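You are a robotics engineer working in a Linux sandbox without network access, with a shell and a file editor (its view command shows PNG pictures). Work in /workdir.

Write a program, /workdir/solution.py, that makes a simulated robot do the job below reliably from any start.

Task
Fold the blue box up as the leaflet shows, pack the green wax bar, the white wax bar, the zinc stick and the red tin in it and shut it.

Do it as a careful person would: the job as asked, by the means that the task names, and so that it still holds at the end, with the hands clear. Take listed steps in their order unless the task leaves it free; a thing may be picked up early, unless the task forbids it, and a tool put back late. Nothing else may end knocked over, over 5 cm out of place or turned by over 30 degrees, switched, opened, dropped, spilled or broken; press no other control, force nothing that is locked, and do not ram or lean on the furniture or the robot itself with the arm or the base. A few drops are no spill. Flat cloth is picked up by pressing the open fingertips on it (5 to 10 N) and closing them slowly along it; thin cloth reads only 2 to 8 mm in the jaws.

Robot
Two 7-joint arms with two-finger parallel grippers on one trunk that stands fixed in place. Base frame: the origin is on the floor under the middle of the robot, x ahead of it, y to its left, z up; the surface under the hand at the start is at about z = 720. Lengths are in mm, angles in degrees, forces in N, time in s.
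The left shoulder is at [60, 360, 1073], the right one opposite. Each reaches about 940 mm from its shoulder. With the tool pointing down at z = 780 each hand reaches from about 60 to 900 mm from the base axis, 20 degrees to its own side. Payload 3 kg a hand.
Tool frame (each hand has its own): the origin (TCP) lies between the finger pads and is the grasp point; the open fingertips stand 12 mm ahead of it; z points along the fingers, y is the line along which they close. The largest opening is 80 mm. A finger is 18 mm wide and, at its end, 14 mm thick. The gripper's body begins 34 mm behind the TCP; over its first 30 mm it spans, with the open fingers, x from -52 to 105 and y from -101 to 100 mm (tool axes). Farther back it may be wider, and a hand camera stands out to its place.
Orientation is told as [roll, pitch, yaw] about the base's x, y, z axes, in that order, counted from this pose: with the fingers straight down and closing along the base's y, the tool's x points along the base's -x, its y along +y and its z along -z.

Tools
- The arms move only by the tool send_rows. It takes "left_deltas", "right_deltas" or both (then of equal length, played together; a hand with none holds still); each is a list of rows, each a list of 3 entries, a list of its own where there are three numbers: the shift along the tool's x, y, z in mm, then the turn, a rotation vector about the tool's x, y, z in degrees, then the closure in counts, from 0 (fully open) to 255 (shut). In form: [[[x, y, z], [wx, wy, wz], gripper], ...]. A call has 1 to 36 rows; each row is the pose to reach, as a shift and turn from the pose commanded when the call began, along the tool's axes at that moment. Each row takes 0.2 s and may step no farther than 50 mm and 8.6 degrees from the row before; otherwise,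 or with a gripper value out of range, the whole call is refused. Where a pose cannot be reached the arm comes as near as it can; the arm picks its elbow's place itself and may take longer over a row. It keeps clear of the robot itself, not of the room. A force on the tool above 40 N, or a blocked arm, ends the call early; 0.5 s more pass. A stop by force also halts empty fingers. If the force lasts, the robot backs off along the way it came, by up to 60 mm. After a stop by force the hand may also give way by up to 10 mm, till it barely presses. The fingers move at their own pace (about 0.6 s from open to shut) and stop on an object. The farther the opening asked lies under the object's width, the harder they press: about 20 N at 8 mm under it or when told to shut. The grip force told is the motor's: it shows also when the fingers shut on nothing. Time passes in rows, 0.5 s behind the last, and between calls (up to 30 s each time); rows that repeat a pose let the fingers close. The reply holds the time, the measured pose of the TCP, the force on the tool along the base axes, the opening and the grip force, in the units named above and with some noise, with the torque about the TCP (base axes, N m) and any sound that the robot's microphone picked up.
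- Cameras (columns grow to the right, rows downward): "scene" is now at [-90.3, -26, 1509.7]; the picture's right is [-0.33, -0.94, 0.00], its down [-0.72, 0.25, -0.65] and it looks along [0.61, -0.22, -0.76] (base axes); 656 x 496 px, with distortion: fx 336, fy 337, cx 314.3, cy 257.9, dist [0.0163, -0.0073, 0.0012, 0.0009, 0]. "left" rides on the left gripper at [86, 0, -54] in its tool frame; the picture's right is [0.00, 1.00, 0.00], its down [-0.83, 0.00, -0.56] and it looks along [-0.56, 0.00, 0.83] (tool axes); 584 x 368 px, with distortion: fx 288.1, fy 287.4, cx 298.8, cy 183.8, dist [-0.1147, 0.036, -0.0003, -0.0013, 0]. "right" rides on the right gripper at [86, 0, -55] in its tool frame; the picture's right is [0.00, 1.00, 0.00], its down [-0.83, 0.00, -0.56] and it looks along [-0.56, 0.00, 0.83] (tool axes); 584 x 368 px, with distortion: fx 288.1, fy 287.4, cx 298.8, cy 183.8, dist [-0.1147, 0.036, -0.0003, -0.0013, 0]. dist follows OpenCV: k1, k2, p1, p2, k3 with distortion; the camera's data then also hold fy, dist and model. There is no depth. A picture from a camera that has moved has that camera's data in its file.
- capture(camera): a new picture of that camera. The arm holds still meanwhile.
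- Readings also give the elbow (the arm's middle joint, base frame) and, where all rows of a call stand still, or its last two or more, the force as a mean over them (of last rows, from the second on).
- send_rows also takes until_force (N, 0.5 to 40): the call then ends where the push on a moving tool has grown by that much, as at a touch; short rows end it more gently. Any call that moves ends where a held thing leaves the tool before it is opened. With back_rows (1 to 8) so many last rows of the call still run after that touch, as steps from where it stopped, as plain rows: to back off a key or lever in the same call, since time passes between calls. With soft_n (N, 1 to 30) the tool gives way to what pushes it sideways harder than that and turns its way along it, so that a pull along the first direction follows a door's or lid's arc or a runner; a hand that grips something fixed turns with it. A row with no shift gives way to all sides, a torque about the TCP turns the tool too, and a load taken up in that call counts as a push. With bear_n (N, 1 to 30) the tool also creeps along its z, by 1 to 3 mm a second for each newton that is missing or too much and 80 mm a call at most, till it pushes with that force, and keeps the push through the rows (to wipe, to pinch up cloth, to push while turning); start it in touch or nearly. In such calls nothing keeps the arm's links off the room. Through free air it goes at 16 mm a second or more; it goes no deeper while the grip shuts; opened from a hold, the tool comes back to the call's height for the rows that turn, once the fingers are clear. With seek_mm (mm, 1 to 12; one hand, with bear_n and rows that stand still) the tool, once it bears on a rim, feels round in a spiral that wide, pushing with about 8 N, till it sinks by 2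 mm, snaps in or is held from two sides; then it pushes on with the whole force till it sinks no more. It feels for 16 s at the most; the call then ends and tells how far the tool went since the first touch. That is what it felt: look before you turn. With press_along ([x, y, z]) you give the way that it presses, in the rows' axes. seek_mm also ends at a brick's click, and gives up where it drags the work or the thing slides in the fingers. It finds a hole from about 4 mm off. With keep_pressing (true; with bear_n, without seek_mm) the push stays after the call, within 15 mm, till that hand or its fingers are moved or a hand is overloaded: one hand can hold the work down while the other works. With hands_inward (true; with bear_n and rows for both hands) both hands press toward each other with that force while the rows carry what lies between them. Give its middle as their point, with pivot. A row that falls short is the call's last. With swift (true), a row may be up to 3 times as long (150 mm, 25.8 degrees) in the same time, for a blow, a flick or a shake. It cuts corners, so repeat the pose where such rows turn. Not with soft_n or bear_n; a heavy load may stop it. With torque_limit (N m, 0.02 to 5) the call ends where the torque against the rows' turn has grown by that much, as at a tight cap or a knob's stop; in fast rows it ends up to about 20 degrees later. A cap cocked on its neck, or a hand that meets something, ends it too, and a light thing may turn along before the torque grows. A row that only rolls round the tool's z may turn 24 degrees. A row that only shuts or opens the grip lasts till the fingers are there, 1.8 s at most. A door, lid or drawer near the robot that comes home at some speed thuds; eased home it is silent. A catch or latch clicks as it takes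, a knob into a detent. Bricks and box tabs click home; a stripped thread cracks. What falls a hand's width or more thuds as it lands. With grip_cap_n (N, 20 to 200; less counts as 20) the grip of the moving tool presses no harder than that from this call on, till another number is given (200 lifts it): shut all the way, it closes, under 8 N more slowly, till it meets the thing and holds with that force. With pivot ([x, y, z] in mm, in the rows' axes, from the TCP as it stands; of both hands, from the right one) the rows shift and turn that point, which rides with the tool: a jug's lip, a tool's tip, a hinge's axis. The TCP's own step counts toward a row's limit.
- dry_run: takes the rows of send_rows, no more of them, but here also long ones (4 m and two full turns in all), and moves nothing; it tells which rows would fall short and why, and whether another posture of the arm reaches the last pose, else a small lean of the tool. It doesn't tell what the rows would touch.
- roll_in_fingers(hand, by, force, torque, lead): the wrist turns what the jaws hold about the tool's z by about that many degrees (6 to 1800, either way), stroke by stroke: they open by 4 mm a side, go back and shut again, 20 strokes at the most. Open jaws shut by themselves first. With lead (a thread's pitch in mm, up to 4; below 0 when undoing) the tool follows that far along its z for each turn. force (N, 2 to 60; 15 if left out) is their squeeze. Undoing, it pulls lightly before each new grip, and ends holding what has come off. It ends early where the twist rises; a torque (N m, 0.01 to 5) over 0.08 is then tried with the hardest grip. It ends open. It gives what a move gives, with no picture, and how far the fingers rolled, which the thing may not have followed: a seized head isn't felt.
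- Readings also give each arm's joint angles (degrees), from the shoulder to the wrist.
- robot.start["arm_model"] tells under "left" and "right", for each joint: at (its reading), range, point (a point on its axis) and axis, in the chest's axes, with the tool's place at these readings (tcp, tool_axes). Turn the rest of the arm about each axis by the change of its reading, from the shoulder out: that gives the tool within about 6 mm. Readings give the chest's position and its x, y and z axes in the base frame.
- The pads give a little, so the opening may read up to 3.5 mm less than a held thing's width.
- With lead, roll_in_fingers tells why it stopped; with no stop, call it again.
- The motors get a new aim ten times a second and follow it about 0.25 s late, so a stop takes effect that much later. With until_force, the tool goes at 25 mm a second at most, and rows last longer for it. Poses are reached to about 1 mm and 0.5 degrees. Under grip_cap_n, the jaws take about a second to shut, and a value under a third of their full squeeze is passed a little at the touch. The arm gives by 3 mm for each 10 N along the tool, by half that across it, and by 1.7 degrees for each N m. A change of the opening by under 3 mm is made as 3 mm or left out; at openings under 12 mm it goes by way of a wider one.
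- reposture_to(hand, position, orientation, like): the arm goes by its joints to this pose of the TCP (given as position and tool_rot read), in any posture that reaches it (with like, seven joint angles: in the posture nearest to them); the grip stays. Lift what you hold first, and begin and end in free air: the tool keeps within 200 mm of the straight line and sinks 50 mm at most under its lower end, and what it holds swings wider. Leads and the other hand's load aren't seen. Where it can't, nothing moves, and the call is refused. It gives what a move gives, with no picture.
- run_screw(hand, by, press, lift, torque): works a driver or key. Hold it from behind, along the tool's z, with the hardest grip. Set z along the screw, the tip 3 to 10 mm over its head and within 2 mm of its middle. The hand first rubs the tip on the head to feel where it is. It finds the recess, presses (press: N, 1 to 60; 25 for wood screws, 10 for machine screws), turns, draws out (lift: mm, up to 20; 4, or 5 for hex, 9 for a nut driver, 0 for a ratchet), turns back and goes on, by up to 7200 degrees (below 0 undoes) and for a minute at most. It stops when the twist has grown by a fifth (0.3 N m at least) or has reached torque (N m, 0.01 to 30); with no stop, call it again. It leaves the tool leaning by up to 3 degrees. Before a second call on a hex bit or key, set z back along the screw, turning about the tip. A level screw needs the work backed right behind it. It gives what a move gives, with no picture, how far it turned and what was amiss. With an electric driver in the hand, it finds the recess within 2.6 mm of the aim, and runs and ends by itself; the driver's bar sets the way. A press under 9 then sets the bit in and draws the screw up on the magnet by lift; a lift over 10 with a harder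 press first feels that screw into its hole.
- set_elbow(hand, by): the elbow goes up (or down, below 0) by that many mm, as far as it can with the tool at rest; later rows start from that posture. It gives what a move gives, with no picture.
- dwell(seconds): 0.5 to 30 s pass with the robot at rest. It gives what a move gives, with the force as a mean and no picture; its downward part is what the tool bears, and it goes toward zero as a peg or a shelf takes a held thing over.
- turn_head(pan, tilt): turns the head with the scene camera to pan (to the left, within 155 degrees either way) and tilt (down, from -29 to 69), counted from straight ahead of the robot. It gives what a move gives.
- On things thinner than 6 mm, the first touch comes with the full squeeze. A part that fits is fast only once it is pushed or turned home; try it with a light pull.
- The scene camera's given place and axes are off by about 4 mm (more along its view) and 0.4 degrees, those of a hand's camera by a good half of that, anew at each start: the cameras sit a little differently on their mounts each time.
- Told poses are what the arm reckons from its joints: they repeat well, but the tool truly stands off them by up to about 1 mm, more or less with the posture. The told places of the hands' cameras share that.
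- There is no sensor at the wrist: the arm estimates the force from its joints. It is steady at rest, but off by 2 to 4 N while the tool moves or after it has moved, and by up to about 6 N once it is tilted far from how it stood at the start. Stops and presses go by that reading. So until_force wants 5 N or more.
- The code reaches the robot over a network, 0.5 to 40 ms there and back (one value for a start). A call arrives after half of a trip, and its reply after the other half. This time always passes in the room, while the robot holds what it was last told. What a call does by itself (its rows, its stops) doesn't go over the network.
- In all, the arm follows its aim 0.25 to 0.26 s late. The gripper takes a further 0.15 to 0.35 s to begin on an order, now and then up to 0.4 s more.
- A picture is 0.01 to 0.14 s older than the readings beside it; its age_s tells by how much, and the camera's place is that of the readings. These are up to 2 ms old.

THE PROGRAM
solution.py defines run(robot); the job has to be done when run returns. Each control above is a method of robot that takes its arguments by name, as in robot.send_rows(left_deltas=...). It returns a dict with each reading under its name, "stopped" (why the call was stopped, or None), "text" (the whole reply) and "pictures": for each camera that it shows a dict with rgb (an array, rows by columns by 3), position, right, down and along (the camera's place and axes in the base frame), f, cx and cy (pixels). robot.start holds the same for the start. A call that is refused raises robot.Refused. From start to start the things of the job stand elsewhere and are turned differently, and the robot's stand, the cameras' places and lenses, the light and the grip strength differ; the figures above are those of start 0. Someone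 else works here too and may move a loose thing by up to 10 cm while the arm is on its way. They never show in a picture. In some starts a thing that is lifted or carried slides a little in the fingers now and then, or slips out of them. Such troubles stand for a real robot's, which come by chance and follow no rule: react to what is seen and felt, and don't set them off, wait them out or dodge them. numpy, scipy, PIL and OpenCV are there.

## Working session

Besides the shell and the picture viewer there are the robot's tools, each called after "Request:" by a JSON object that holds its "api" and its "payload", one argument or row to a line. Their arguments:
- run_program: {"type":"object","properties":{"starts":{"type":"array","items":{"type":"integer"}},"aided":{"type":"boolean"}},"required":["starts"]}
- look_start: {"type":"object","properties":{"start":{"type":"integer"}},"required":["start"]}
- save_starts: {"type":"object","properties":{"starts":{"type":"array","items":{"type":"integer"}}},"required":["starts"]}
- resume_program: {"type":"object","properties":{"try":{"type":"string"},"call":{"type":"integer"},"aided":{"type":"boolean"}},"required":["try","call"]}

Start 0 reads:
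time: 0.0
left_position: [627.1, -12.1, 1055.6]
left_tool_rot: [0.0, 0.0, 0.0]
left_contact_force: [0.0, 0.0, 0.0]
left_torque: [0.0, 0.0, 0.0]
left_gripper_width: 80.0
left_gripper_force: 0.1
left_joint angles: [28.3, 23.9, 6.0, 88.0, -2.6, 68.2, 34.8]
left_elbow: [234.9, 256.1, 1329.1]
right_position: [399.9, -540.0, 1010.0]
right_tool_rot: [0.0, -0.1, 0.1]
right_contact_force: [0.0, 0.0, 0.0]
right_torque: [0.0, 0.0, 0.0]
right_gripper_width: 80.0
right_gripper_force: 0.0
right_joint angles: [-30.0, -24.1, 2.0, 153.2, 1.1, 50.8, -28.8]
right_elbow: [14.9, -331.0, 1394.9]
chest position: [-0.0, -0.1, 1073.1]
chest axes: [[1.0, 0.0003, 0.0], [-0.0003, 1.0, 0.0], [0.0, 0.0, 1.0]]
head pan, tilt: [-19.4, 49.6]
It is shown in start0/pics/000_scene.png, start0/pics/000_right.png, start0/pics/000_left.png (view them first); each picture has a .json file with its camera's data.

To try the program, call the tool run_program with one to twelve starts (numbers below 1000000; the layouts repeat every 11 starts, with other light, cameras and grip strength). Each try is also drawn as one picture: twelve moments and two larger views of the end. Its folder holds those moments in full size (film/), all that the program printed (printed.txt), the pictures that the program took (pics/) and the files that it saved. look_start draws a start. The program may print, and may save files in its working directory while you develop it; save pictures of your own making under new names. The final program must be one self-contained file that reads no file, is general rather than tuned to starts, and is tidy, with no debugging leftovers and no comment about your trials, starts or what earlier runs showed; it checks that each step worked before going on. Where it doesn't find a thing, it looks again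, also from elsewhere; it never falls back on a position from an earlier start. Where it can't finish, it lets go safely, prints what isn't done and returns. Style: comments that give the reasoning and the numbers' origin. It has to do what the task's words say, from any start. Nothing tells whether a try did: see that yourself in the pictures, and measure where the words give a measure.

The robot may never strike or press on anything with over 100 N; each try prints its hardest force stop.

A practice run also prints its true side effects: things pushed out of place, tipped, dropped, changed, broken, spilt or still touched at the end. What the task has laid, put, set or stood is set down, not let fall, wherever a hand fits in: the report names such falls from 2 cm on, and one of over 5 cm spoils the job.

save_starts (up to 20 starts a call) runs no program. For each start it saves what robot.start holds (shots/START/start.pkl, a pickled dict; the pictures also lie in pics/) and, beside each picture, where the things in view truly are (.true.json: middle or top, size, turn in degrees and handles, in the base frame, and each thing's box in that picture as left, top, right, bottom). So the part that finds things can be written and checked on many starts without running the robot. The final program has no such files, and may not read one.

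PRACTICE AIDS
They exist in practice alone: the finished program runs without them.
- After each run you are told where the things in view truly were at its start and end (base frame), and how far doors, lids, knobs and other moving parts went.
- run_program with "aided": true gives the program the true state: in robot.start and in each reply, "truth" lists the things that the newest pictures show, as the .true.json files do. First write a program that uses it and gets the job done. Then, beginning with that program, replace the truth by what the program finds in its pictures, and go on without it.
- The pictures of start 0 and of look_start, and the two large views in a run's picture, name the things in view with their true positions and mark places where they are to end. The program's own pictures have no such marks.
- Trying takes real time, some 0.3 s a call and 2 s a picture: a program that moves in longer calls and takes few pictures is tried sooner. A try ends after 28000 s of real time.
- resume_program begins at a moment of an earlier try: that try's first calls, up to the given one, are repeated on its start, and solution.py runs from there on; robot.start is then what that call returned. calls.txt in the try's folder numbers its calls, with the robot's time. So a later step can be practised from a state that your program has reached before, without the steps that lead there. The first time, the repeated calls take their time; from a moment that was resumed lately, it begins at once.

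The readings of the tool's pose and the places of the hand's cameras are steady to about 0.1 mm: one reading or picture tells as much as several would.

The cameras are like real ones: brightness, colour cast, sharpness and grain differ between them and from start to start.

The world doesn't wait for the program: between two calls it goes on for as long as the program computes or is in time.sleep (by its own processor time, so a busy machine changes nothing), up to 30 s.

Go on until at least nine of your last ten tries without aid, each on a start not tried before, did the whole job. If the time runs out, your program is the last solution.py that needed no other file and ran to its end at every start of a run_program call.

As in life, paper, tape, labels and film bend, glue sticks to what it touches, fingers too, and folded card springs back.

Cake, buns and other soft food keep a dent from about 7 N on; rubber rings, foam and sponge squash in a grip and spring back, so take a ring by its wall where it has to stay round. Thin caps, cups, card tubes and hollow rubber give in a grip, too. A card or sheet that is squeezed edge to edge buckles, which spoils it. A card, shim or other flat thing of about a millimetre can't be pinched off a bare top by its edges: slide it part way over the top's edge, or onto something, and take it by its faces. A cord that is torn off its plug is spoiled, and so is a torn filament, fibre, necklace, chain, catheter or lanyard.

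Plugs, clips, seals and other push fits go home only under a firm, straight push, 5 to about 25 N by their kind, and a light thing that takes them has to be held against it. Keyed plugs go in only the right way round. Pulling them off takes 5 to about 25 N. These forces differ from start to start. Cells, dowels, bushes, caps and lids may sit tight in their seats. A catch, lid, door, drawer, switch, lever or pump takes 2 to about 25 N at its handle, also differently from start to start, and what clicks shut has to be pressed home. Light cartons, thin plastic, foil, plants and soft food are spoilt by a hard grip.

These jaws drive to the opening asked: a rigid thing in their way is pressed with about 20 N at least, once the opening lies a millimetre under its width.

```bash
cd /workdir; ls -laR . | head -50; cat start0/pics/*.json; nproc; free -g; python3 -V
```

```text
.:
total 16
drwxr-xr-x  4 agent agent 4096 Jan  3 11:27 .
drwxr-xr-x 22 root  root  4096 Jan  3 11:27 ..
drwxr-xr-x  2 agent agent 4096 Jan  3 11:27 pics
drwxr-xr-x  3 agent agent 4096 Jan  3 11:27 start0

./pics:
total 8
drwxr-xr-x 2 agent agent 4096 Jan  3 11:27 .
drwxr-xr-x 4 agent agent 4096 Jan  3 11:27 ..

./start0:
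total 12
drwxr-xr-x 3 agent agent 4096 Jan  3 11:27 .
drwxr-xr-x 4 agent agent 4096 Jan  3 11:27 ..
drwxr-xr-x 2 agent agent 4096 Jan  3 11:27 pics

./start0/pics:
total 1088
drwxr-xr-x 2 agent agent   4096 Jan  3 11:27 .
drwxr-xr-x 3 agent agent   4096 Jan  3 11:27 ..
-rw-r--r-- 1 agent agent    274 Jan  1  1970 000_left.json
-rw-r--r-- 1 agent agent 292261 Jan  1  1970 000_left.png
-rw-r--r-- 1 agent agent    271 Jan  1  1970 000_right.json
-rw-r--r-- 1 agent agent 262341 Jan  1  1970 000_right.png
-rw-r--r-- 1 agent agent    274 Jan  1  1970 000_scene.json
-rw-r--r-- 1 agent agent 530954 Jan  1  1970 000_scene.png
{"position": [542.5, -11.2, 1110.8], "right": [0.0004, 1.0, -0.0003], "down": [0.8268, -0.0002, 0.5625], "along": [0.5625, -0.0005, -0.8268], "f": 288.1, "cx": 298.8, "cy": 183.8, "fy": 287.4, "dist": [-0.1147, 0.036, -0.0003, -0.0013, 0], "model": "radial", "age_s": 0.022}{"position": [313.7, -540.6, 1063.9], "right": [-0.0007, 1.0, -0.0004], "down": [0.8266, 0.0007, 0.5629], "along": [0.5629, 0.0, -0.8266], "f": 288.1, "cx": 298.8, "cy": 183.8, "fy": 287.4, "dist": [-0.1147, 0.036, -0.0003, -0.0013, 0], "model": "radial", "age_s": 0.041}{"position": [-90.3, -26.0, 1509.7], "right": [-0.332, -0.9433, 0.0], "down": [-0.7182, 0.2527, -0.6483], "along": [0.6116, -0.2152, -0.7614], "f": 336.0, "cx": 314.3, "cy": 257.9, "fy": 337.0, "dist": [0.0163, -0.0073, 0.0012, 0.0009, 0], "model": "radial", "age_s": 0.029}2
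               total        used        free      shared  buff/cache   available
Mem:               3           0           3           0           0           3
Swap:              0           0           0
Python 3.13.15
```

View /workdir/start0/pics/000_scene.png

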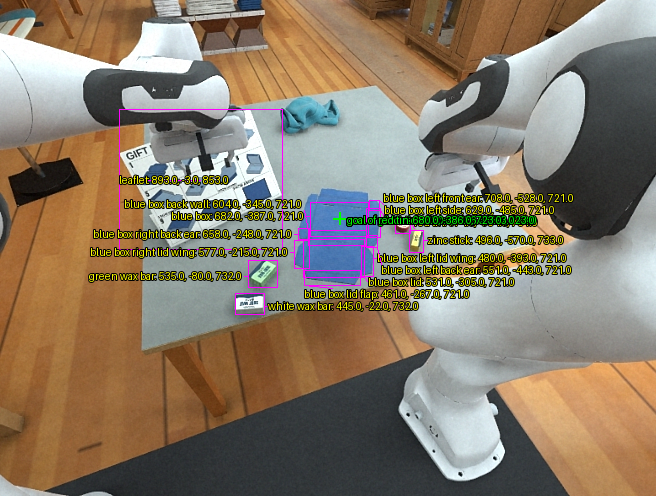

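View /workdir/start0/pics/000_left.png

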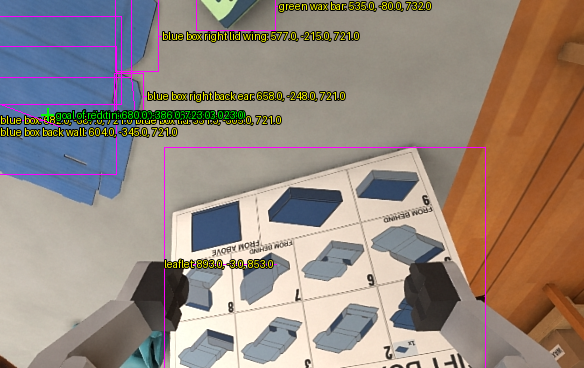

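View /workdir/start0/pics/000_right.png

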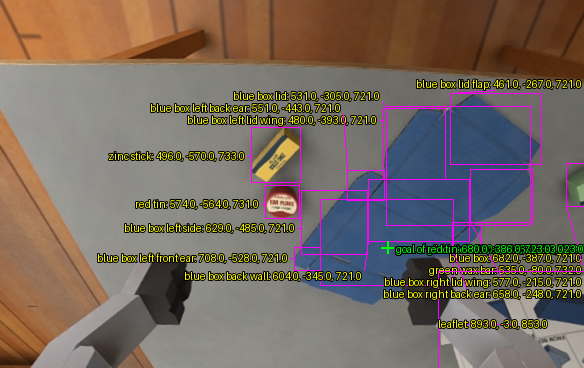

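Request:
{"api": "save_starts", "payload": {
  "starts": [0,1,2,3,4,5,6,7,8,9,10]
}}

```text
shots/0: start.pkl, pics/000_scene.true.json, pics/000_right.true.json, pics/000_left.true.json
shots/1: start.pkl, pics/000_scene.true.json, pics/000_right.true.json, pics/000_left.true.json
shots/2: start.pkl, pics/000_scene.true.json, pics/000_right.true.json, pics/000_left.true.json
shots/3: start.pkl, pics/000_scene.true.json, pics/000_right.true.json, pics/000_left.true.json
shots/4: start.pkl, pics/000_scene.true.json, pics/000_right.true.json, pics/000_left.true.json
shots/5: start.pkl, pics/000_scene.true.json, pics/000_right.true.json, pics/000_left.true.json
shots/6: start.pkl, pics/000_scene.true.json, pics/000_right.true.json, pics/000_left.true.json
shots/7: start.pkl, pics/000_scene.true.json, pics/000_right.true.json, pics/000_left.true.json
shots/8: start.pkl, pics/000_scene.true.json, pics/000_right.true.json, pics/000_left.true.json
shots/9: start.pkl, pics/000_scene.true.json, pics/000_right.true.json, pics/000_left.true.json
shots/10: start.pkl, pics/000_scene.true.json, pics/000_right.true.json, pics/000_left.true.json
```

```bash
cd /workdir; ls -R shots/0; cat shots/0/pics/000_scene.true.json; echo; python3 -c "
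import pickle
d=pickle.load(open('shots/0/start.pkl','rb'))
for k,v in d.items():
    if k=='pictures':
        for c,p in v.items(): print(c,{a:(b if a!='rgb' else b.shape) for a,b in p.items()})
    else: print(k,':',v)
"; pip list 2>/dev/null
```

```text
shots/0:
pics
start.pkl

shots/0/pics:
000_left.json
000_left.png
000_left.true.json
000_right.json
000_right.png
000_right.true.json
000_scene.json
000_scene.png
000_scene.true.json
{"time_s": 0.0, "things": [{"name": "blue box", "centre": [682.0, -387.0, 721.0], "size": [183.0, 138.0, 3.0], "yaw": 61.0, "tilt": 0, "foot_top_z": [720.0, 723.0], "box": [310, 202, 368, 236]}, {"name": "green wax bar", "centre": [535.0, -80.0, 732.0], "size": [75.0, 48.0, 24.0], "yaw": 129.0, "tilt": 0, "foot_top_z": [720.0, 744.0], "box": [248, 260, 277, 287]}, {"name": "blue box inside", "top": [680.0, -386.0, 723.0], "size": [156.0, 101.0], "yaw": 61.0}, {"name": "white wax bar", "centre": [445.0, -22.0, 732.0], "size": [75.0, 48.0, 24.0], "yaw": 76.0, "tilt": 0, "foot_top_z": [720.0, 744.0], "box": [235, 293, 264, 314]}, {"name": "zinc stick", "centre": [496.0, -570.0, 733.0], "size": [70.0, 27.0, 26.0], "yaw": -40.0, "tilt": 0, "foot_top_z": [720.0, 746.0], "box": [409, 230, 423, 252]}, {"name": "red tin", "centre": [574.0, -564.0, 731.0], "size": [48.0, 48.0, 22.0], "yaw": 84.0, "tilt": 0, "foot_top_z": [720.0, 742.0], "box": [395, 218, 410, 233]}, {"name": "blue box left lid wing", "centre": [480.0, -393.0, 721.0], "handles": [[468.0, -396.0, 721.0]], "moves": "turns", "axis": [-0.88, 0.48, 0.0], "pivot": [489.0, -381.0, 721.0], "now": 0.0, "shut_open": [90.0, 0.0], "box": [361, 246, 373, 276]}, {"name": "blue box left back ear", "centre": [551.0, -443.0, 721.0], "handles": [[541.0, -428.0, 721.0]], "moves": "turns", "axis": [0.48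, 0.88, 0.0], "pivot": [571.0, -454.0, 721.0], "now": 0.0, "shut_open": [90.0, 0.0], "box": [366, 235, 377, 247]}, {"name": "leaflet", "centre": [893.0, -3.0, 853.0], "size": [420.0, 193.0, 265.0], "yaw": -72.0, "tilt": 0, "foot_top_z": [720.0, 985.0], "box": [119, 109, 282, 249]}, {"name": "blue box left side", "centre": [629.0, -485.0, 721.0], "moves": "turns", "axis": [-0.88, 0.48, 0.0], "pivot": [638.0, -468.0, 721.0], "now": 0.0, "shut_open": [90.0, 0.0], "box": [366, 208, 380, 237]}, {"name": "blue box lid", "centre": [531.0, -305.0, 721.0], "moves": "turns", "axis": [0.48, 0.88, 0.0], "pivot": [587.0, -336.0, 721.0], "now": 0.0, "shut_open": [90.0, 0.0], "box": [303, 239, 364, 277]}, {"name": "blue box right lid wing", "centre": [577.0, -215.0, 721.0], "handles": [[574.0, -203.0, 721.0]], "moves": "turns", "axis": [0.88, -0.48, 0.0], "pivot": [572.0, -228.0, 721.0], "now": 0.0, "shut_open": [90.0, 0.0], "box": [294, 240, 309, 268]}, {"name": "blue box lid flap", "centre": [461.0, -267.0, 721.0], "handles": [[454.0, -263.0, 721.0]], "moves": "turns", "axis": [0.48, 0.88, 0.0], "pivot": [474.0, -274.0, 721.0], "now": 0.0, "shut_open": [90.0, 0.0], "box": [304, 270, 360, 285]}, {"name": "blue box back wall", "centre": [604.0, -345.0, 721.0], "moves": "turns", "axis": [0.48, 0.88, 0.0], "pivot": [621.0, -354.0, 721.0], "now": -0.0, "shut_open": [90.0, 0.0], "box": [308, 230, 366, 245]}, {"name": "blue box right back ear", "centre": [658.0, -248.0, 721.0], "handles": [[641.0, -244.0, 721.0]], "moves": "turns", "axis": [0.48, 0.88, 0.0], "pivot": [678.0, -258.0, 721.0], "now": 0.0, "shut_open": [90.0, 0.0], "box": [298, 228, 309, 239]}, {"name": "blue box left front ear", "centre": [708.0, -528.0, 721.0], "handles": [[728.0, -529.0, 721.0]], "moves": "turns", "axis": [-0.48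, -0.88, 0.0], "pivot": [686.0, -517.0, 721.0], "now": 0.0, "shut_open": [90.0, 0.0], "box": [369, 200, 379, 210]}]}
stopped : None
text : time: 0.0
left_position: [627.1, -12.1, 1055.6]
left_tool_rot: [0.0, 0.0, 0.0]
left_contact_force: [0.0, 0.0, 0.0]
left_torque: [0.0, 0.0, 0.0]
left_gripper_width: 80.0
left_gripper_force: 0.1
left_joint angles: [28.3, 23.9, 6.0, 88.0, -2.6, 68.2, 34.8]
left_elbow: [234.9, 256.1, 1329.1]
right_position: [399.9, -540.0, 1010.0]
right_tool_rot: [0.0, -0.1, 0.1]
right_contact_force: [0.0, 0.0, 0.0]
right_torque: [0.0, 0.0, 0.0]
right_gripper_width: 80.0
right_gripper_force: 0.0
right_joint angles: [-30.0, -24.1, 2.0, 153.2, 1.1, 50.8, -28.8]
right_elbow: [14.9, -331.0, 1394.9]
chest position: [-0.0, -0.1, 1073.1]
chest axes: [[1.0, 0.0003, 0.0], [-0.0003, 1.0, 0.0], [0.0, 0.0, 1.0]]
head pan, tilt: [-19.4, 49.6]
time : 0.0
left_position : [627.1, -12.1, 1055.6]
left_tool_rot : [0.0, 0.0, 0.0]
left_contact_force : [0.0, 0.0, 0.0]
left_torque : [0.0, 0.0, 0.0]
left_gripper_width : 80.0
left_gripper_force : 0.1
left_joint angles : [28.3, 23.9, 6.0, 88.0, -2.6, 68.2, 34.8]
left_elbow : [234.9, 256.1, 1329.1]
right_position : [399.9, -540.0, 1010.0]
right_tool_rot : [0.0, -0.1, 0.1]
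right_contact_force : [0.0, 0.0, 0.0]
right_torque : [0.0, 0.0, 0.0]
right_gripper_width : 80.0
right_gripper_force : 0.0
right_joint angles : [-30.0, -24.1, 2.0, 153.2, 1.1, 50.8, -28.8]
right_elbow : [14.9, -331.0, 1394.9]
chest position : [-0.0, -0.1, 1073.1]
chest axes : [[1.0, 0.0003, 0.0], [-0.0003, 1.0, 0.0], [0.0, 0.0, 1.0]]
head pan, tilt : [-19.4, 49.6]
scene {'position': array([ -90.3,  -26. , 1509.7]), 'right': array([-0.332 , -0.9433,  0.    ]), 'down': array([-0.7182,  0.2527, -0.6483]), 'along': array([ 0.6116, -0.2152, -0.7614]), 'f': 336.0, 'cx': 314.3, 'cy': 257.9, 'fy': 337.0, 'dist': array([ 0.0163, -0.0073,  0.0012,  0.0009,  0.    ]), 'model': 'radial', 'age_s': 0.029, 'rgb': (496, 656, 3)}
right {'position': array([ 313.7, -540.6, 1063.9]), 'right': array([-7.e-04,  1.e+00, -4.e-04]), 'down': array([8.266e-01, 7.000e-04, 5.629e-01]), 'along': array([ 0.5629,  0.    , -0.8266]), 'f': 288.1, 'cx': 298.8, 'cy': 183.8, 'fy': 287.4, 'dist': array([-0.1147,  0.036 , -0.0003, -0.0013,  0.    ]), 'model': 'radial', 'age_s': 0.041, 'rgb': (368, 584, 3)}
left {'position': array([ 542.5,  -11.2, 1110.8]), 'right': array([ 4.e-04,  1.e+00, -3.e-04]), 'down': array([ 8.268e-01, -2.000e-04,  5.625e-01]), 'along': array([ 5.625e-01, -5.000e-04, -8.268e-01]), 'f': 288.1, 'cx': 298.8, 'cy': 183.8, 'fy': 287.4, 'dist': array([-0.1147,  0.036 , -0.0003, -0.0013,  0.    ]), 'model': 'radial', 'age_s': 0.022, 'rgb': (368, 584, 3)}
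arm_model : {'left': {'at': [28.33, 23.92, 6.0, 88.0, -2.61, 68.17, 34.79], 'range': [[-164.0, 164.0], [-99.0, 99.0], [-164.0, 164.0], [6.0, 174.0], [-164.0, 164.0], [-33.0, 179.0], [-209.0, 119.0]], 'point': [[60.0, 360.0, 0.0], [60.0, 360.0, 0.0], [172.8, 299.2, 288.9], [234.7, 256.0, 255.6], [554.8, 38.2, 189.6], [554.8, 38.2, 189.6], [627.1, -12.1, 82.7]], 'axis': [[0.0, 0.0, -1.0], [0.4746, 0.8802, 0.0], [-0.3569, 0.1924, -0.9141], [0.5562, 0.83, -0.0424], [-0.7626, 0.5299, 0.371], [0.5706, 0.8212, -0.0002], [-0.0006, 0.0006, 1.0]], 'slides': [False, False, False, False, False, False, False], 'tcp': [627.2, -12.2, -17.3], 'tool_axes': [[-1.0, 0.0001, -0.0006], [0.0001, 1.0, -0.0006], [0.0006, -0.0006, -1.0]]}, 'right': {'at': [-29.96, -24.13, 2.03, 153.23, 1.09, 50.81, -28.83], 'range': [[-164.0, 164.0], [-99.0, 99.0], [-164.0, 164.0], [6.0, 174.0], [-164.0, 164.0], [-33.0, 179.0], [-209.0, 119.0]], 'point': [[60.0, -360.0, 0.0], [60.0, -360.0, 0.0], [-51.9, -295.5, 288.4], [14.7, -330.5, 322.1], [322.2, -497.7, 143.9], [322.2, -497.7, 143.9], [399.5, -540.1, 37.0]], 'axis': [[0.0, 0.0, 1.0], [0.4994, 0.8664, 0.0], [-0.3542, 0.2042, 0.9126], [0.4711, 0.882, -0.0145], [0.6801, -0.3736, -0.6308], [0.4816, 0.8764, 0.0002], [0.0013, -0.0005, -1.0]], 'slides': [False, False, False, False, False, False, False], 'tcp': [399.6, -540.2, -63.0], 'tool_axes': [[-1.0, -0.0007, -0.0013], [-0.0007, 1.0, -0.0005], [0.0013, -0.0005, -1.0]]}}
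```

```bash
cd /workdir; python3 -c "
import json,glob
for s in range(11):
    d={}
    for c in ['scene','left','right']:
        for t in json.load(open(f'shots/{s}/pics/000_{c}.true.json'))['things']: d[t['name']]=t
    print('---',s)
    for n,t in sorted(d.items()):
        if 'moves' in t and s>0: continue
        print(n,{k:v for k,v in t.items() if k not in('name','box','moves','shut_open')})
    import pickle
    p=pickle.load(open(f'shots/{s}/start.pkl','rb'))
    print(p['left_position'],p['right_position'],p['head pan, tilt'],p['chest position'])
"
python3 -c "
from PIL import Image
ims=[Image.open(f'/workdir/shots/{s}/pics/000_scene.png') for s in range(11)]
W=Image.new('RGB',(656*3,496*2))
for i in range(6): W.paste(ims[i],(656*(i%3),496*(i//3)))
W.save('/tmp/a.png')
W=Image.new('RGB',(656*3,496*2))
for i in range(5): W.paste(ims[6+i],(656*(i%3),496*(i//3)))
W.save('/tmp/b.png')
"; python3 -c "import numpy, scipy, cv2, PIL; print(numpy.__version__, scipy.__version__, cv2.__version__); import matplotlib"
```

```text
--- 0
blue box {'centre': [682.0, -387.0, 721.0], 'size': [183.0, 138.0, 3.0], 'yaw': 61.0, 'tilt': 0, 'foot_top_z': [720.0, 723.0]}
blue box back wall {'centre': [604.0, -345.0, 721.0], 'axis': [0.48, 0.88, 0.0], 'pivot': [621.0, -354.0, 721.0], 'now': -0.0}
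blue box inside {'top': [680.0, -386.0, 723.0], 'size': [156.0, 101.0], 'yaw': 61.0}
blue box left back ear {'centre': [551.0, -443.0, 721.0], 'handles': [[541.0, -428.0, 721.0]], 'axis': [0.48, 0.88, 0.0], 'pivot': [571.0, -454.0, 721.0], 'now': 0.0}
blue box left front ear {'centre': [708.0, -528.0, 721.0], 'handles': [[728.0, -529.0, 721.0]], 'axis': [-0.48, -0.88, 0.0], 'pivot': [686.0, -517.0, 721.0], 'now': 0.0}
blue box left lid wing {'centre': [480.0, -393.0, 721.0], 'handles': [[468.0, -396.0, 721.0]], 'axis': [-0.88, 0.48, 0.0], 'pivot': [489.0, -381.0, 721.0], 'now': 0.0}
blue box left side {'centre': [629.0, -485.0, 721.0], 'axis': [-0.88, 0.48, 0.0], 'pivot': [638.0, -468.0, 721.0], 'now': 0.0}
blue box lid {'centre': [531.0, -305.0, 721.0], 'axis': [0.48, 0.88, 0.0], 'pivot': [587.0, -336.0, 721.0], 'now': 0.0}
blue box lid flap {'centre': [461.0, -267.0, 721.0], 'handles': [[454.0, -263.0, 721.0]], 'axis': [0.48, 0.88, 0.0], 'pivot': [474.0, -274.0, 721.0], 'now': 0.0}
blue box right back ear {'centre': [658.0, -248.0, 721.0], 'handles': [[641.0, -244.0, 721.0]], 'axis': [0.48, 0.88, 0.0], 'pivot': [678.0, -258.0, 721.0], 'now': 0.0}
blue box right lid wing {'centre': [577.0, -215.0, 721.0], 'handles': [[574.0, -203.0, 721.0]], 'axis': [0.88, -0.48, 0.0], 'pivot': [572.0, -228.0, 721.0], 'now': 0.0}
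green wax bar {'centre': [535.0, -80.0, 732.0], 'size': [75.0, 48.0, 24.0], 'yaw': 129.0, 'tilt': 0, 'foot_top_z': [720.0, 744.0]}
leaflet {'centre': [893.0, -3.0, 853.0], 'size': [420.0, 193.0, 265.0], 'yaw': -72.0, 'tilt': 0, 'foot_top_z': [720.0, 985.0]}
red tin {'centre': [574.0, -564.0, 731.0], 'size': [48.0, 48.0, 22.0], 'yaw': 84.0, 'tilt': 0, 'foot_top_z': [720.0, 742.0]}
white wax bar {'centre': [445.0, -22.0, 732.0], 'size': [75.0, 48.0, 24.0], 'yaw': 76.0, 'tilt': 0, 'foot_top_z': [720.0, 744.0]}
zinc stick {'centre': [496.0, -570.0, 733.0], 'size': [70.0, 27.0, 26.0], 'yaw': -40.0, 'tilt': 0, 'foot_top_z': [720.0, 746.0]}
[627.1, -12.1, 1055.6] [399.9, -540.0, 1010.0] [-19.4, 49.6] [-0.0, -0.1, 1073.1]
--- 1
blue box {'centre': [540.0, -422.0, 721.0], 'size': [183.0, 138.0, 3.0], 'yaw': -114.0, 'tilt': 0, 'foot_top_z': [720.0, 723.0]}
blue box inside {'top': [541.0, -422.0, 723.0], 'size': [156.0, 101.0], 'yaw': -114.0}
green wax bar {'centre': [469.0, -183.0, 732.0], 'size': [75.0, 48.0, 24.0], 'yaw': 96.0, 'tilt': 0, 'foot_top_z': [720.0, 744.0]}
red tin {'centre': [586.0, -694.0, 731.0], 'size': [48.0, 48.0, 22.0], 'yaw': -2.0, 'tilt': 0, 'foot_top_z': [720.0, 742.0]}
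white wax bar {'centre': [499.0, -59.0, 732.0], 'size': [75.0, 48.0, 24.0], 'yaw': -29.0, 'tilt': 0, 'foot_top_z': [720.0, 744.0]}
zinc stick {'centre': [477.0, -639.0, 733.0], 'size': [70.0, 27.0, 26.0], 'yaw': 130.0, 'tilt': 0, 'foot_top_z': [720.0, 746.0]}
[406.0, -61.7, 1057.7] [368.9, -564.3, 1014.9] [-27.6, 48.7] [-0.0, 0.1, 1073.1]
--- 2
blue box {'centre': [616.0, -222.0, 721.0], 'size': [183.0, 138.0, 3.0], 'yaw': -62.0, 'tilt': 0, 'foot_top_z': [720.0, 723.0]}
blue box inside {'top': [617.0, -222.0, 723.0], 'size': [156.0, 101.0], 'yaw': -62.0}
green wax bar {'centre': [422.0, -23.0, 732.0], 'size': [75.0, 48.0, 24.0], 'yaw': 138.0, 'tilt': 0, 'foot_top_z': [720.0, 744.0]}
red tin {'centre': [665.0, -444.0, 731.0], 'size': [48.0, 48.0, 22.0], 'yaw': 94.0, 'tilt': 0, 'foot_top_z': [720.0, 742.0]}
white wax bar {'centre': [563.0, -27.0, 732.0], 'size': [75.0, 48.0, 24.0], 'yaw': 36.0, 'tilt': 0, 'foot_top_z': [720.0, 744.0]}
zinc stick {'centre': [600.0, -482.0, 733.0], 'size': [70.0, 27.0, 26.0], 'yaw': -62.0, 'tilt': 0, 'foot_top_z': [720.0, 746.0]}
[537.5, -6.0, 1060.9] [489.8, -421.0, 1020.6] [-11.3, 48.4] [-0.0, 0.1, 1073.1]
--- 3
blue box {'centre': [572.0, -365.0, 721.0], 'size': [183.0, 138.0, 3.0], 'yaw': -85.0, 'tilt': 0, 'foot_top_z': [720.0, 723.0]}
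blue box inside {'top': [574.0, -365.0, 723.0], 'size': [156.0, 101.0], 'yaw': -85.0}
green wax bar {'centre': [458.0, -117.0, 732.0], 'size': [75.0, 48.0, 24.0], 'yaw': 63.0, 'tilt': 0, 'foot_top_z': [720.0, 744.0]}
leaflet {'centre': [765.0, 62.0, 853.0], 'size': [420.0, 193.0, 265.0], 'yaw': -80.0, 'tilt': 0, 'foot_top_z': [720.0, 985.0]}
red tin {'centre': [679.0, -547.0, 731.0], 'size': [48.0, 48.0, 22.0], 'yaw': -15.0, 'tilt': 0, 'foot_top_z': [720.0, 742.0]}
white wax bar {'centre': [601.0, -67.0, 732.0], 'size': [75.0, 48.0, 24.0], 'yaw': 10.0, 'tilt': 0, 'foot_top_z': [720.0, 744.0]}
zinc stick {'centre': [697.0, -638.0, 733.0], 'size': [70.0, 27.0, 26.0], 'yaw': 127.0, 'tilt': 0, 'foot_top_z': [720.0, 746.0]}
[514.2, -24.9, 1033.7] [391.7, -556.0, 1033.8] [-18.6, 47.9] [-0.1, 0.3, 1072.8]
--- 4
blue box {'centre': [501.0, -463.0, 721.0], 'size': [183.0, 138.0, 3.0], 'yaw': -111.0, 'tilt': 0, 'foot_top_z': [720.0, 723.0]}
blue box inside {'top': [503.0, -464.0, 723.0], 'size': [156.0, 101.0], 'yaw': -111.0}
green wax bar {'centre': [592.0, -187.0, 732.0], 'size': [75.0, 48.0, 24.0], 'yaw': 119.0, 'tilt': 0, 'foot_top_z': [720.0, 744.0]}
leaflet {'centre': [826.0, -149.0, 853.0], 'size': [420.0, 193.0, 265.0], 'yaw': -87.0, 'tilt': 0, 'foot_top_z': [720.0, 985.0]}
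red tin {'centre': [435.0, -691.0, 731.0], 'size': [48.0, 48.0, 22.0], 'yaw': 151.0, 'tilt': 0, 'foot_top_z': [720.0, 742.0]}
white wax bar {'centre': [540.0, -80.0, 732.0], 'size': [75.0, 48.0, 24.0], 'yaw': 147.0, 'tilt': 0, 'foot_top_z': [720.0, 744.0]}
zinc stick {'centre': [641.0, -709.0, 733.0], 'size': [70.0, 27.0, 26.0], 'yaw': -55.0, 'tilt': 0, 'foot_top_z': [720.0, 746.0]}
[608.8, -28.3, 1016.0] [365.0, -482.4, 1008.2] [-27.7, 46.3] [0.0, -0.0, 1073.0]
--- 5
blue box {'centre': [623.0, -259.0, 721.0], 'size': [183.0, 138.0, 3.0], 'yaw': -90.0, 'tilt': 0, 'foot_top_z': [720.0, 723.0]}
blue box inside {'top': [624.0, -259.0, 723.0], 'size': [156.0, 101.0], 'yaw': -90.0}
green wax bar {'centre': [567.0, 66.0, 732.0], 'size': [75.0, 48.0, 24.0], 'yaw': 90.0, 'tilt': 0, 'foot_top_z': [720.0, 744.0]}
leaflet {'centre': [710.0, 154.0, 853.0], 'size': [420.0, 193.0, 265.0], 'yaw': -79.0, 'tilt': 0, 'foot_top_z': [720.0, 985.0]}
red tin {'centre': [683.0, -492.0, 731.0], 'size': [48.0, 48.0, 22.0], 'yaw': -135.0, 'tilt': 0, 'foot_top_z': [720.0, 742.0]}
white wax bar {'centre': [502.0, -65.0, 732.0], 'size': [75.0, 48.0, 24.0], 'yaw': 173.0, 'tilt': 0, 'foot_top_z': [720.0, 744.0]}
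zinc stick {'centre': [599.0, -562.0, 733.0], 'size': [70.0, 27.0, 26.0], 'yaw': -116.0, 'tilt': 0, 'foot_top_z': [720.0, 746.0]}
[616.1, -7.5, 1039.3] [390.4, -367.0, 1044.2] [-13.5, 48.5] [0.0, -0.0, 1073.0]
--- 6
blue box {'centre': [588.0, -295.0, 721.0], 'size': [183.0, 138.0, 3.0], 'yaw': -81.0, 'tilt': 0, 'foot_top_z': [720.0, 723.0]}
blue box inside {'top': [589.0, -295.0, 723.0], 'size': [156.0, 101.0], 'yaw': -81.0}
green wax bar {'centre': [639.0, -18.0, 732.0], 'size': [75.0, 48.0, 24.0], 'yaw': -118.0, 'tilt': 0, 'foot_top_z': [720.0, 744.0]}
red tin {'centre': [759.0, -494.0, 731.0], 'size': [48.0, 48.0, 22.0], 'yaw': -66.0, 'tilt': 0, 'foot_top_z': [720.0, 742.0]}
white wax bar {'centre': [547.0, -70.0, 732.0], 'size': [75.0, 48.0, 24.0], 'yaw': -98.0, 'tilt': 0, 'foot_top_z': [720.0, 744.0]}
zinc stick {'centre': [562.0, -560.0, 733.0], 'size': [70.0, 27.0, 26.0], 'yaw': -168.0, 'tilt': 0, 'foot_top_z': [720.0, 746.0]}
[598.1, -29.3, 1026.9] [436.1, -472.2, 1046.9] [-16.3, 46.8] [0.1, 0.1, 1072.8]
--- 7
blue box {'centre': [628.0, -283.0, 721.0], 'size': [183.0, 138.0, 3.0], 'yaw': -91.0, 'tilt': 0, 'foot_top_z': [720.0, 723.0]}
blue box inside {'top': [629.0, -283.0, 723.0], 'size': [156.0, 101.0], 'yaw': -91.0}
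green wax bar {'centre': [508.0, -56.0, 732.0], 'size': [75.0, 48.0, 24.0], 'yaw': -62.0, 'tilt': 0, 'foot_top_z': [720.0, 744.0]}
red tin {'centre': [762.0, -463.0, 731.0], 'size': [48.0, 48.0, 22.0], 'yaw': 30.0, 'tilt': 0, 'foot_top_z': [720.0, 742.0]}
white wax bar {'centre': [599.0, 6.0, 732.0], 'size': [75.0, 48.0, 24.0], 'yaw': 4.0, 'tilt': 0, 'foot_top_z': [720.0, 744.0]}
zinc stick {'centre': [561.0, -484.0, 733.0], 'size': [70.0, 27.0, 26.0], 'yaw': 80.0, 'tilt': 0, 'foot_top_z': [720.0, 746.0]}
[625.3, -41.9, 992.6] [431.8, -412.0, 1040.1] [-13.2, 47.2] [-0.1, -0.0, 1072.9]
--- 8
blue box {'centre': [637.0, -303.0, 721.0], 'size': [183.0, 138.0, 3.0], 'yaw': -91.0, 'tilt': 0, 'foot_top_z': [720.0, 723.0]}
blue box inside {'top': [639.0, -303.0, 723.0], 'size': [156.0, 101.0], 'yaw': -91.0}
green wax bar {'centre': [463.0, -51.0, 732.0], 'size': [75.0, 48.0, 24.0], 'yaw': 23.0, 'tilt': 0, 'foot_top_z': [720.0, 744.0]}
leaflet {'centre': [820.0, 121.0, 853.0], 'size': [420.0, 193.0, 265.0], 'yaw': -78.0, 'tilt': 0, 'foot_top_z': [720.0, 985.0]}
red tin {'centre': [644.0, -488.0, 731.0], 'size': [48.0, 48.0, 22.0], 'yaw': 134.0, 'tilt': 0, 'foot_top_z': [720.0, 742.0]}
white wax bar {'centre': [595.0, -18.0, 732.0], 'size': [75.0, 48.0, 24.0], 'yaw': -58.0, 'tilt': 0, 'foot_top_z': [720.0, 744.0]}
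zinc stick {'centre': [639.0, -587.0, 733.0], 'size': [70.0, 27.0, 26.0], 'yaw': 74.0, 'tilt': 0, 'foot_top_z': [720.0, 746.0]}
[481.2, -63.9, 1028.5] [418.1, -541.5, 1050.7] [-18.3, 49.2] [-0.1, 0.1, 1073.1]
--- 9
blue box {'centre': [463.0, -449.0, 721.0], 'size': [183.0, 138.0, 3.0], 'yaw': -60.0, 'tilt': 0, 'foot_top_z': [720.0, 723.0]}
blue box inside {'top': [464.0, -448.0, 723.0], 'size': [156.0, 101.0], 'yaw': -60.0}
green wax bar {'centre': [517.0, -91.0, 732.0], 'size': [75.0, 48.0, 24.0], 'yaw': -121.0, 'tilt': 0, 'foot_top_z': [720.0, 744.0]}
red tin {'centre': [497.0, -765.0, 731.0], 'size': [48.0, 48.0, 22.0], 'yaw': -70.0, 'tilt': 0, 'foot_top_z': [720.0, 742.0]}
white wax bar {'centre': [526.0, -208.0, 732.0], 'size': [75.0, 48.0, 24.0], 'yaw': -75.0, 'tilt': 0, 'foot_top_z': [720.0, 744.0]}
zinc stick {'centre': [601.0, -627.0, 733.0], 'size': [70.0, 27.0, 26.0], 'yaw': 60.0, 'tilt': 0, 'foot_top_z': [720.0, 746.0]}
[406.7, -56.2, 1047.1] [454.2, -525.6, 1027.5] [-29.9, 48.6] [0.1, -0.1, 1072.8]
--- 10
blue box {'centre': [713.0, -192.0, 721.0], 'size': [183.0, 138.0, 3.0], 'yaw': 91.0, 'tilt': 0, 'foot_top_z': [720.0, 723.0]}
blue box inside {'top': [711.0, -192.0, 723.0], 'size': [156.0, 101.0], 'yaw': 91.0}
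green wax bar {'centre': [488.0, 2.0, 732.0], 'size': [75.0, 48.0, 24.0], 'yaw': 103.0, 'tilt': 0, 'foot_top_z': [720.0, 744.0]}
leaflet {'centre': [963.0, 31.0, 853.0], 'size': [420.0, 193.0, 265.0], 'yaw': -78.0, 'tilt': 0, 'foot_top_z': [720.0, 985.0]}
red tin {'centre': [799.0, -470.0, 731.0], 'size': [48.0, 48.0, 22.0], 'yaw': 125.0, 'tilt': 0, 'foot_top_z': [720.0, 742.0]}
white wax bar {'centre': [650.0, 38.0, 732.0], 'size': [75.0, 48.0, 24.0], 'yaw': 30.0, 'tilt': 0, 'foot_top_z': [720.0, 744.0]}
zinc stick {'centre': [650.0, -586.0, 733.0], 'size': [70.0, 27.0, 26.0], 'yaw': 127.0, 'tilt': 0, 'foot_top_z': [720.0, 746.0]}
[695.9, 44.7, 956.7] [503.5, -446.5, 1055.2] [-18.4, 47.3] [0.1, -0.1, 1073.0]
2.3.5 1.16.1 4.12.0Traceback (most recent call last):
  File "<string>", line 1, in <module>
    import numpy, scipy, cv2, PIL; print(numpy.__version__, scipy.__version__, cv2.__version__); import matplotlib
                                                                                                 ^^^^^^^^^^^^^^^^^
ModuleNotFoundError: No module named 'matplotlib'
```

View /tmp/a.png

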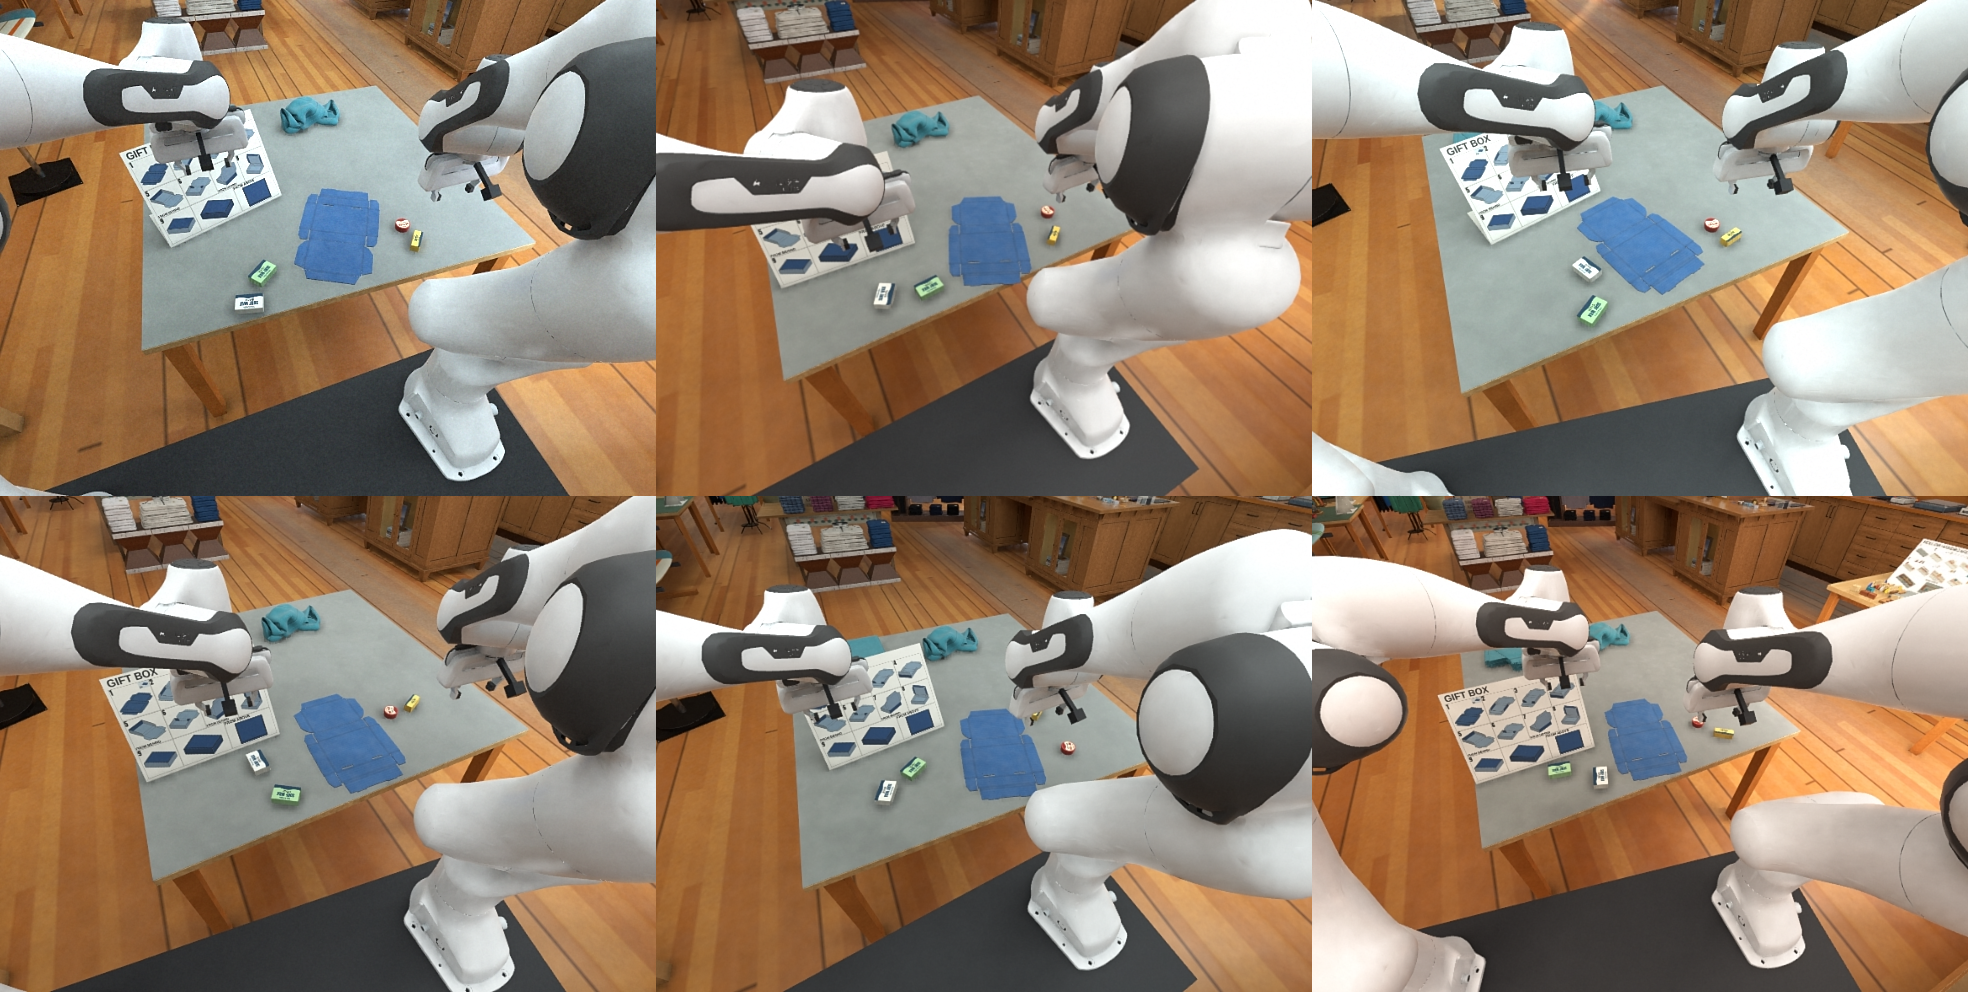

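View /tmp/b.png

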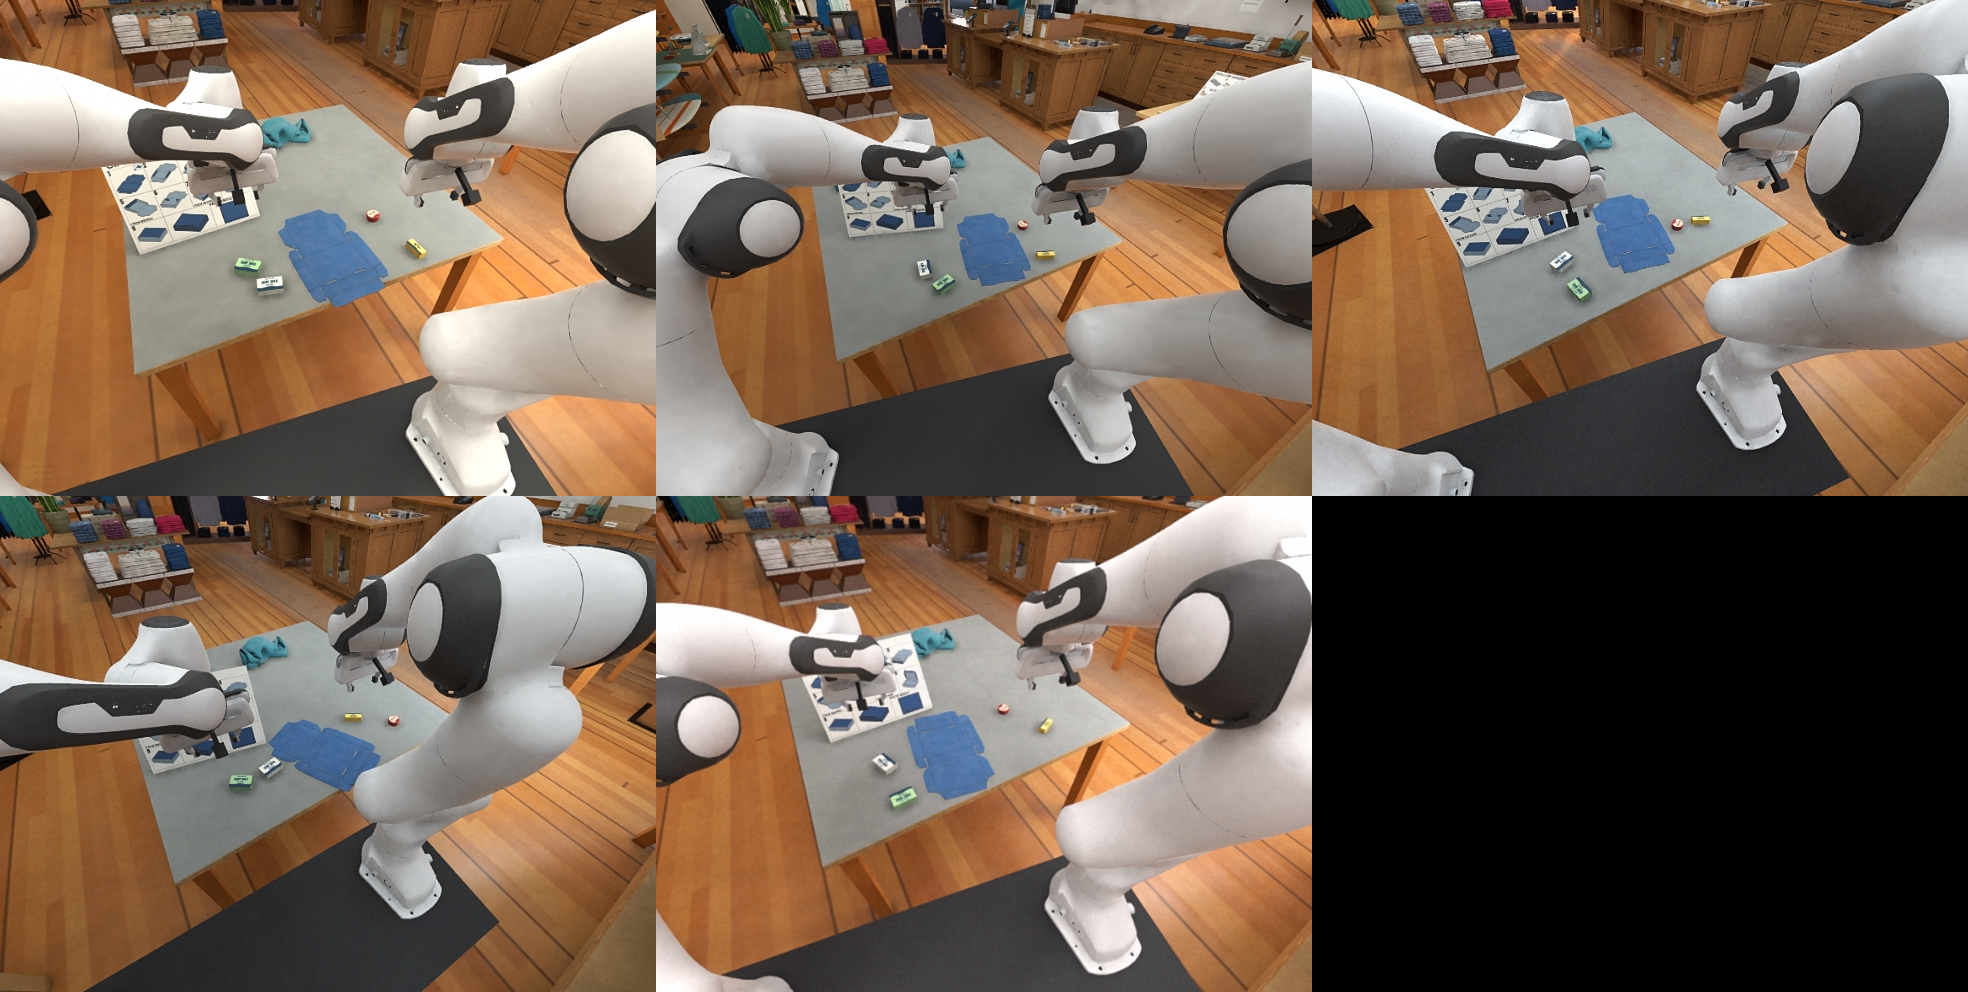

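```bash
mkdir -p /workdir/dev; cd /workdir; cat > dev/base.py <<'EOF'
import numpy as np, cv2, json, pickle
from scipy.spatial.transform import Rotation as Rot
R0 = np.diag([-1.0, 1.0, -1.0])
def rpy2R(rpy): return Rot.from_euler('xyz', rpy, degrees=True).as_matrix() @ R0
def R2rpy(R): return Rot.from_matrix(R @ R0).as_euler('xyz', degrees=True)
def unit(v):
    v=np.asarray(v,float); return v/np.linalg.norm(v)
class Bot:
    def __init__(s, robot):
        s.r=robot; s.last=robot.start
        s.p={h:np.array(s.last[h+'_position'],float) for h in('left','right')}
        s.R={h:rpy2R(s.last[h+'_tool_rot']) for h in('left','right')}
        s.g={h:0 for h in('left','right')}
    def rows(s,h,p,R,g,n):
        dp=s.R[h].T@(np.asarray(p,float)-s.p[h]); rv=Rot.from_matrix(s.R[h].T@R).as_rotvec(degrees=True)
        return [[(dp*(i+1)/n).tolist(),(rv*(i+1)/n).tolist(),g] for i in range(n)]
    def move(s,h,p,R=None,g=None,step=40,**kw):
        R=s.R[h] if R is None else R; g=s.g[h] if g is None else g
        ang=np.degrees(Rot.from_matrix(s.R[h].T@R).magnitude())
        n=int(max(1,np.ceil(np.linalg.norm(np.asarray(p)-s.p[h])/step),np.ceil(ang/8)))
        rep=s.r.send_rows(**{h+'_deltas':s.rows(h,p,R,g,n)},**kw)
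        s.last=rep; s.p[h]=np.asarray(p,float); s.R[h]=R; s.g[h]=g
        print(h,np.round(p),'->',rep[h+'_position'],rep[h+'_tool_rot'],rep['stopped'],list(rep['pictures']))
        return rep
EOF
cat dev/base.py > solution.py; cat >> solution.py <<'EOF'
def run(robot):
    b=Bot(robot)
    # leaflet
    b.move('left',[650,60,960],rpy2R([0,-20,18]))
    print(b.last['text'])
    robot.capture(camera='left')
    b.move('left',[700,100,930],rpy2R([0,-20,18]))
    robot.capture(camera='left')
    b.move('left',[730,-40,930],rpy2R([0,-20,18]))
    robot.capture(camera='left')
    b.move('left',[400,300,1100],rpy2R([0,0,0]))
    robot.capture(camera='scene')
    b.move('right',[560,-350,1000],rpy2R([0,34,-29]))
    robot.capture(camera='right')
    b.move('right',[680,-400,870],rpy2R([0,34,-29]))
    r=robot.capture(camera='right')
    print(r['text'])
    print(json.dumps(r.get('truth')))
EOF
```

```text
(no output)
```

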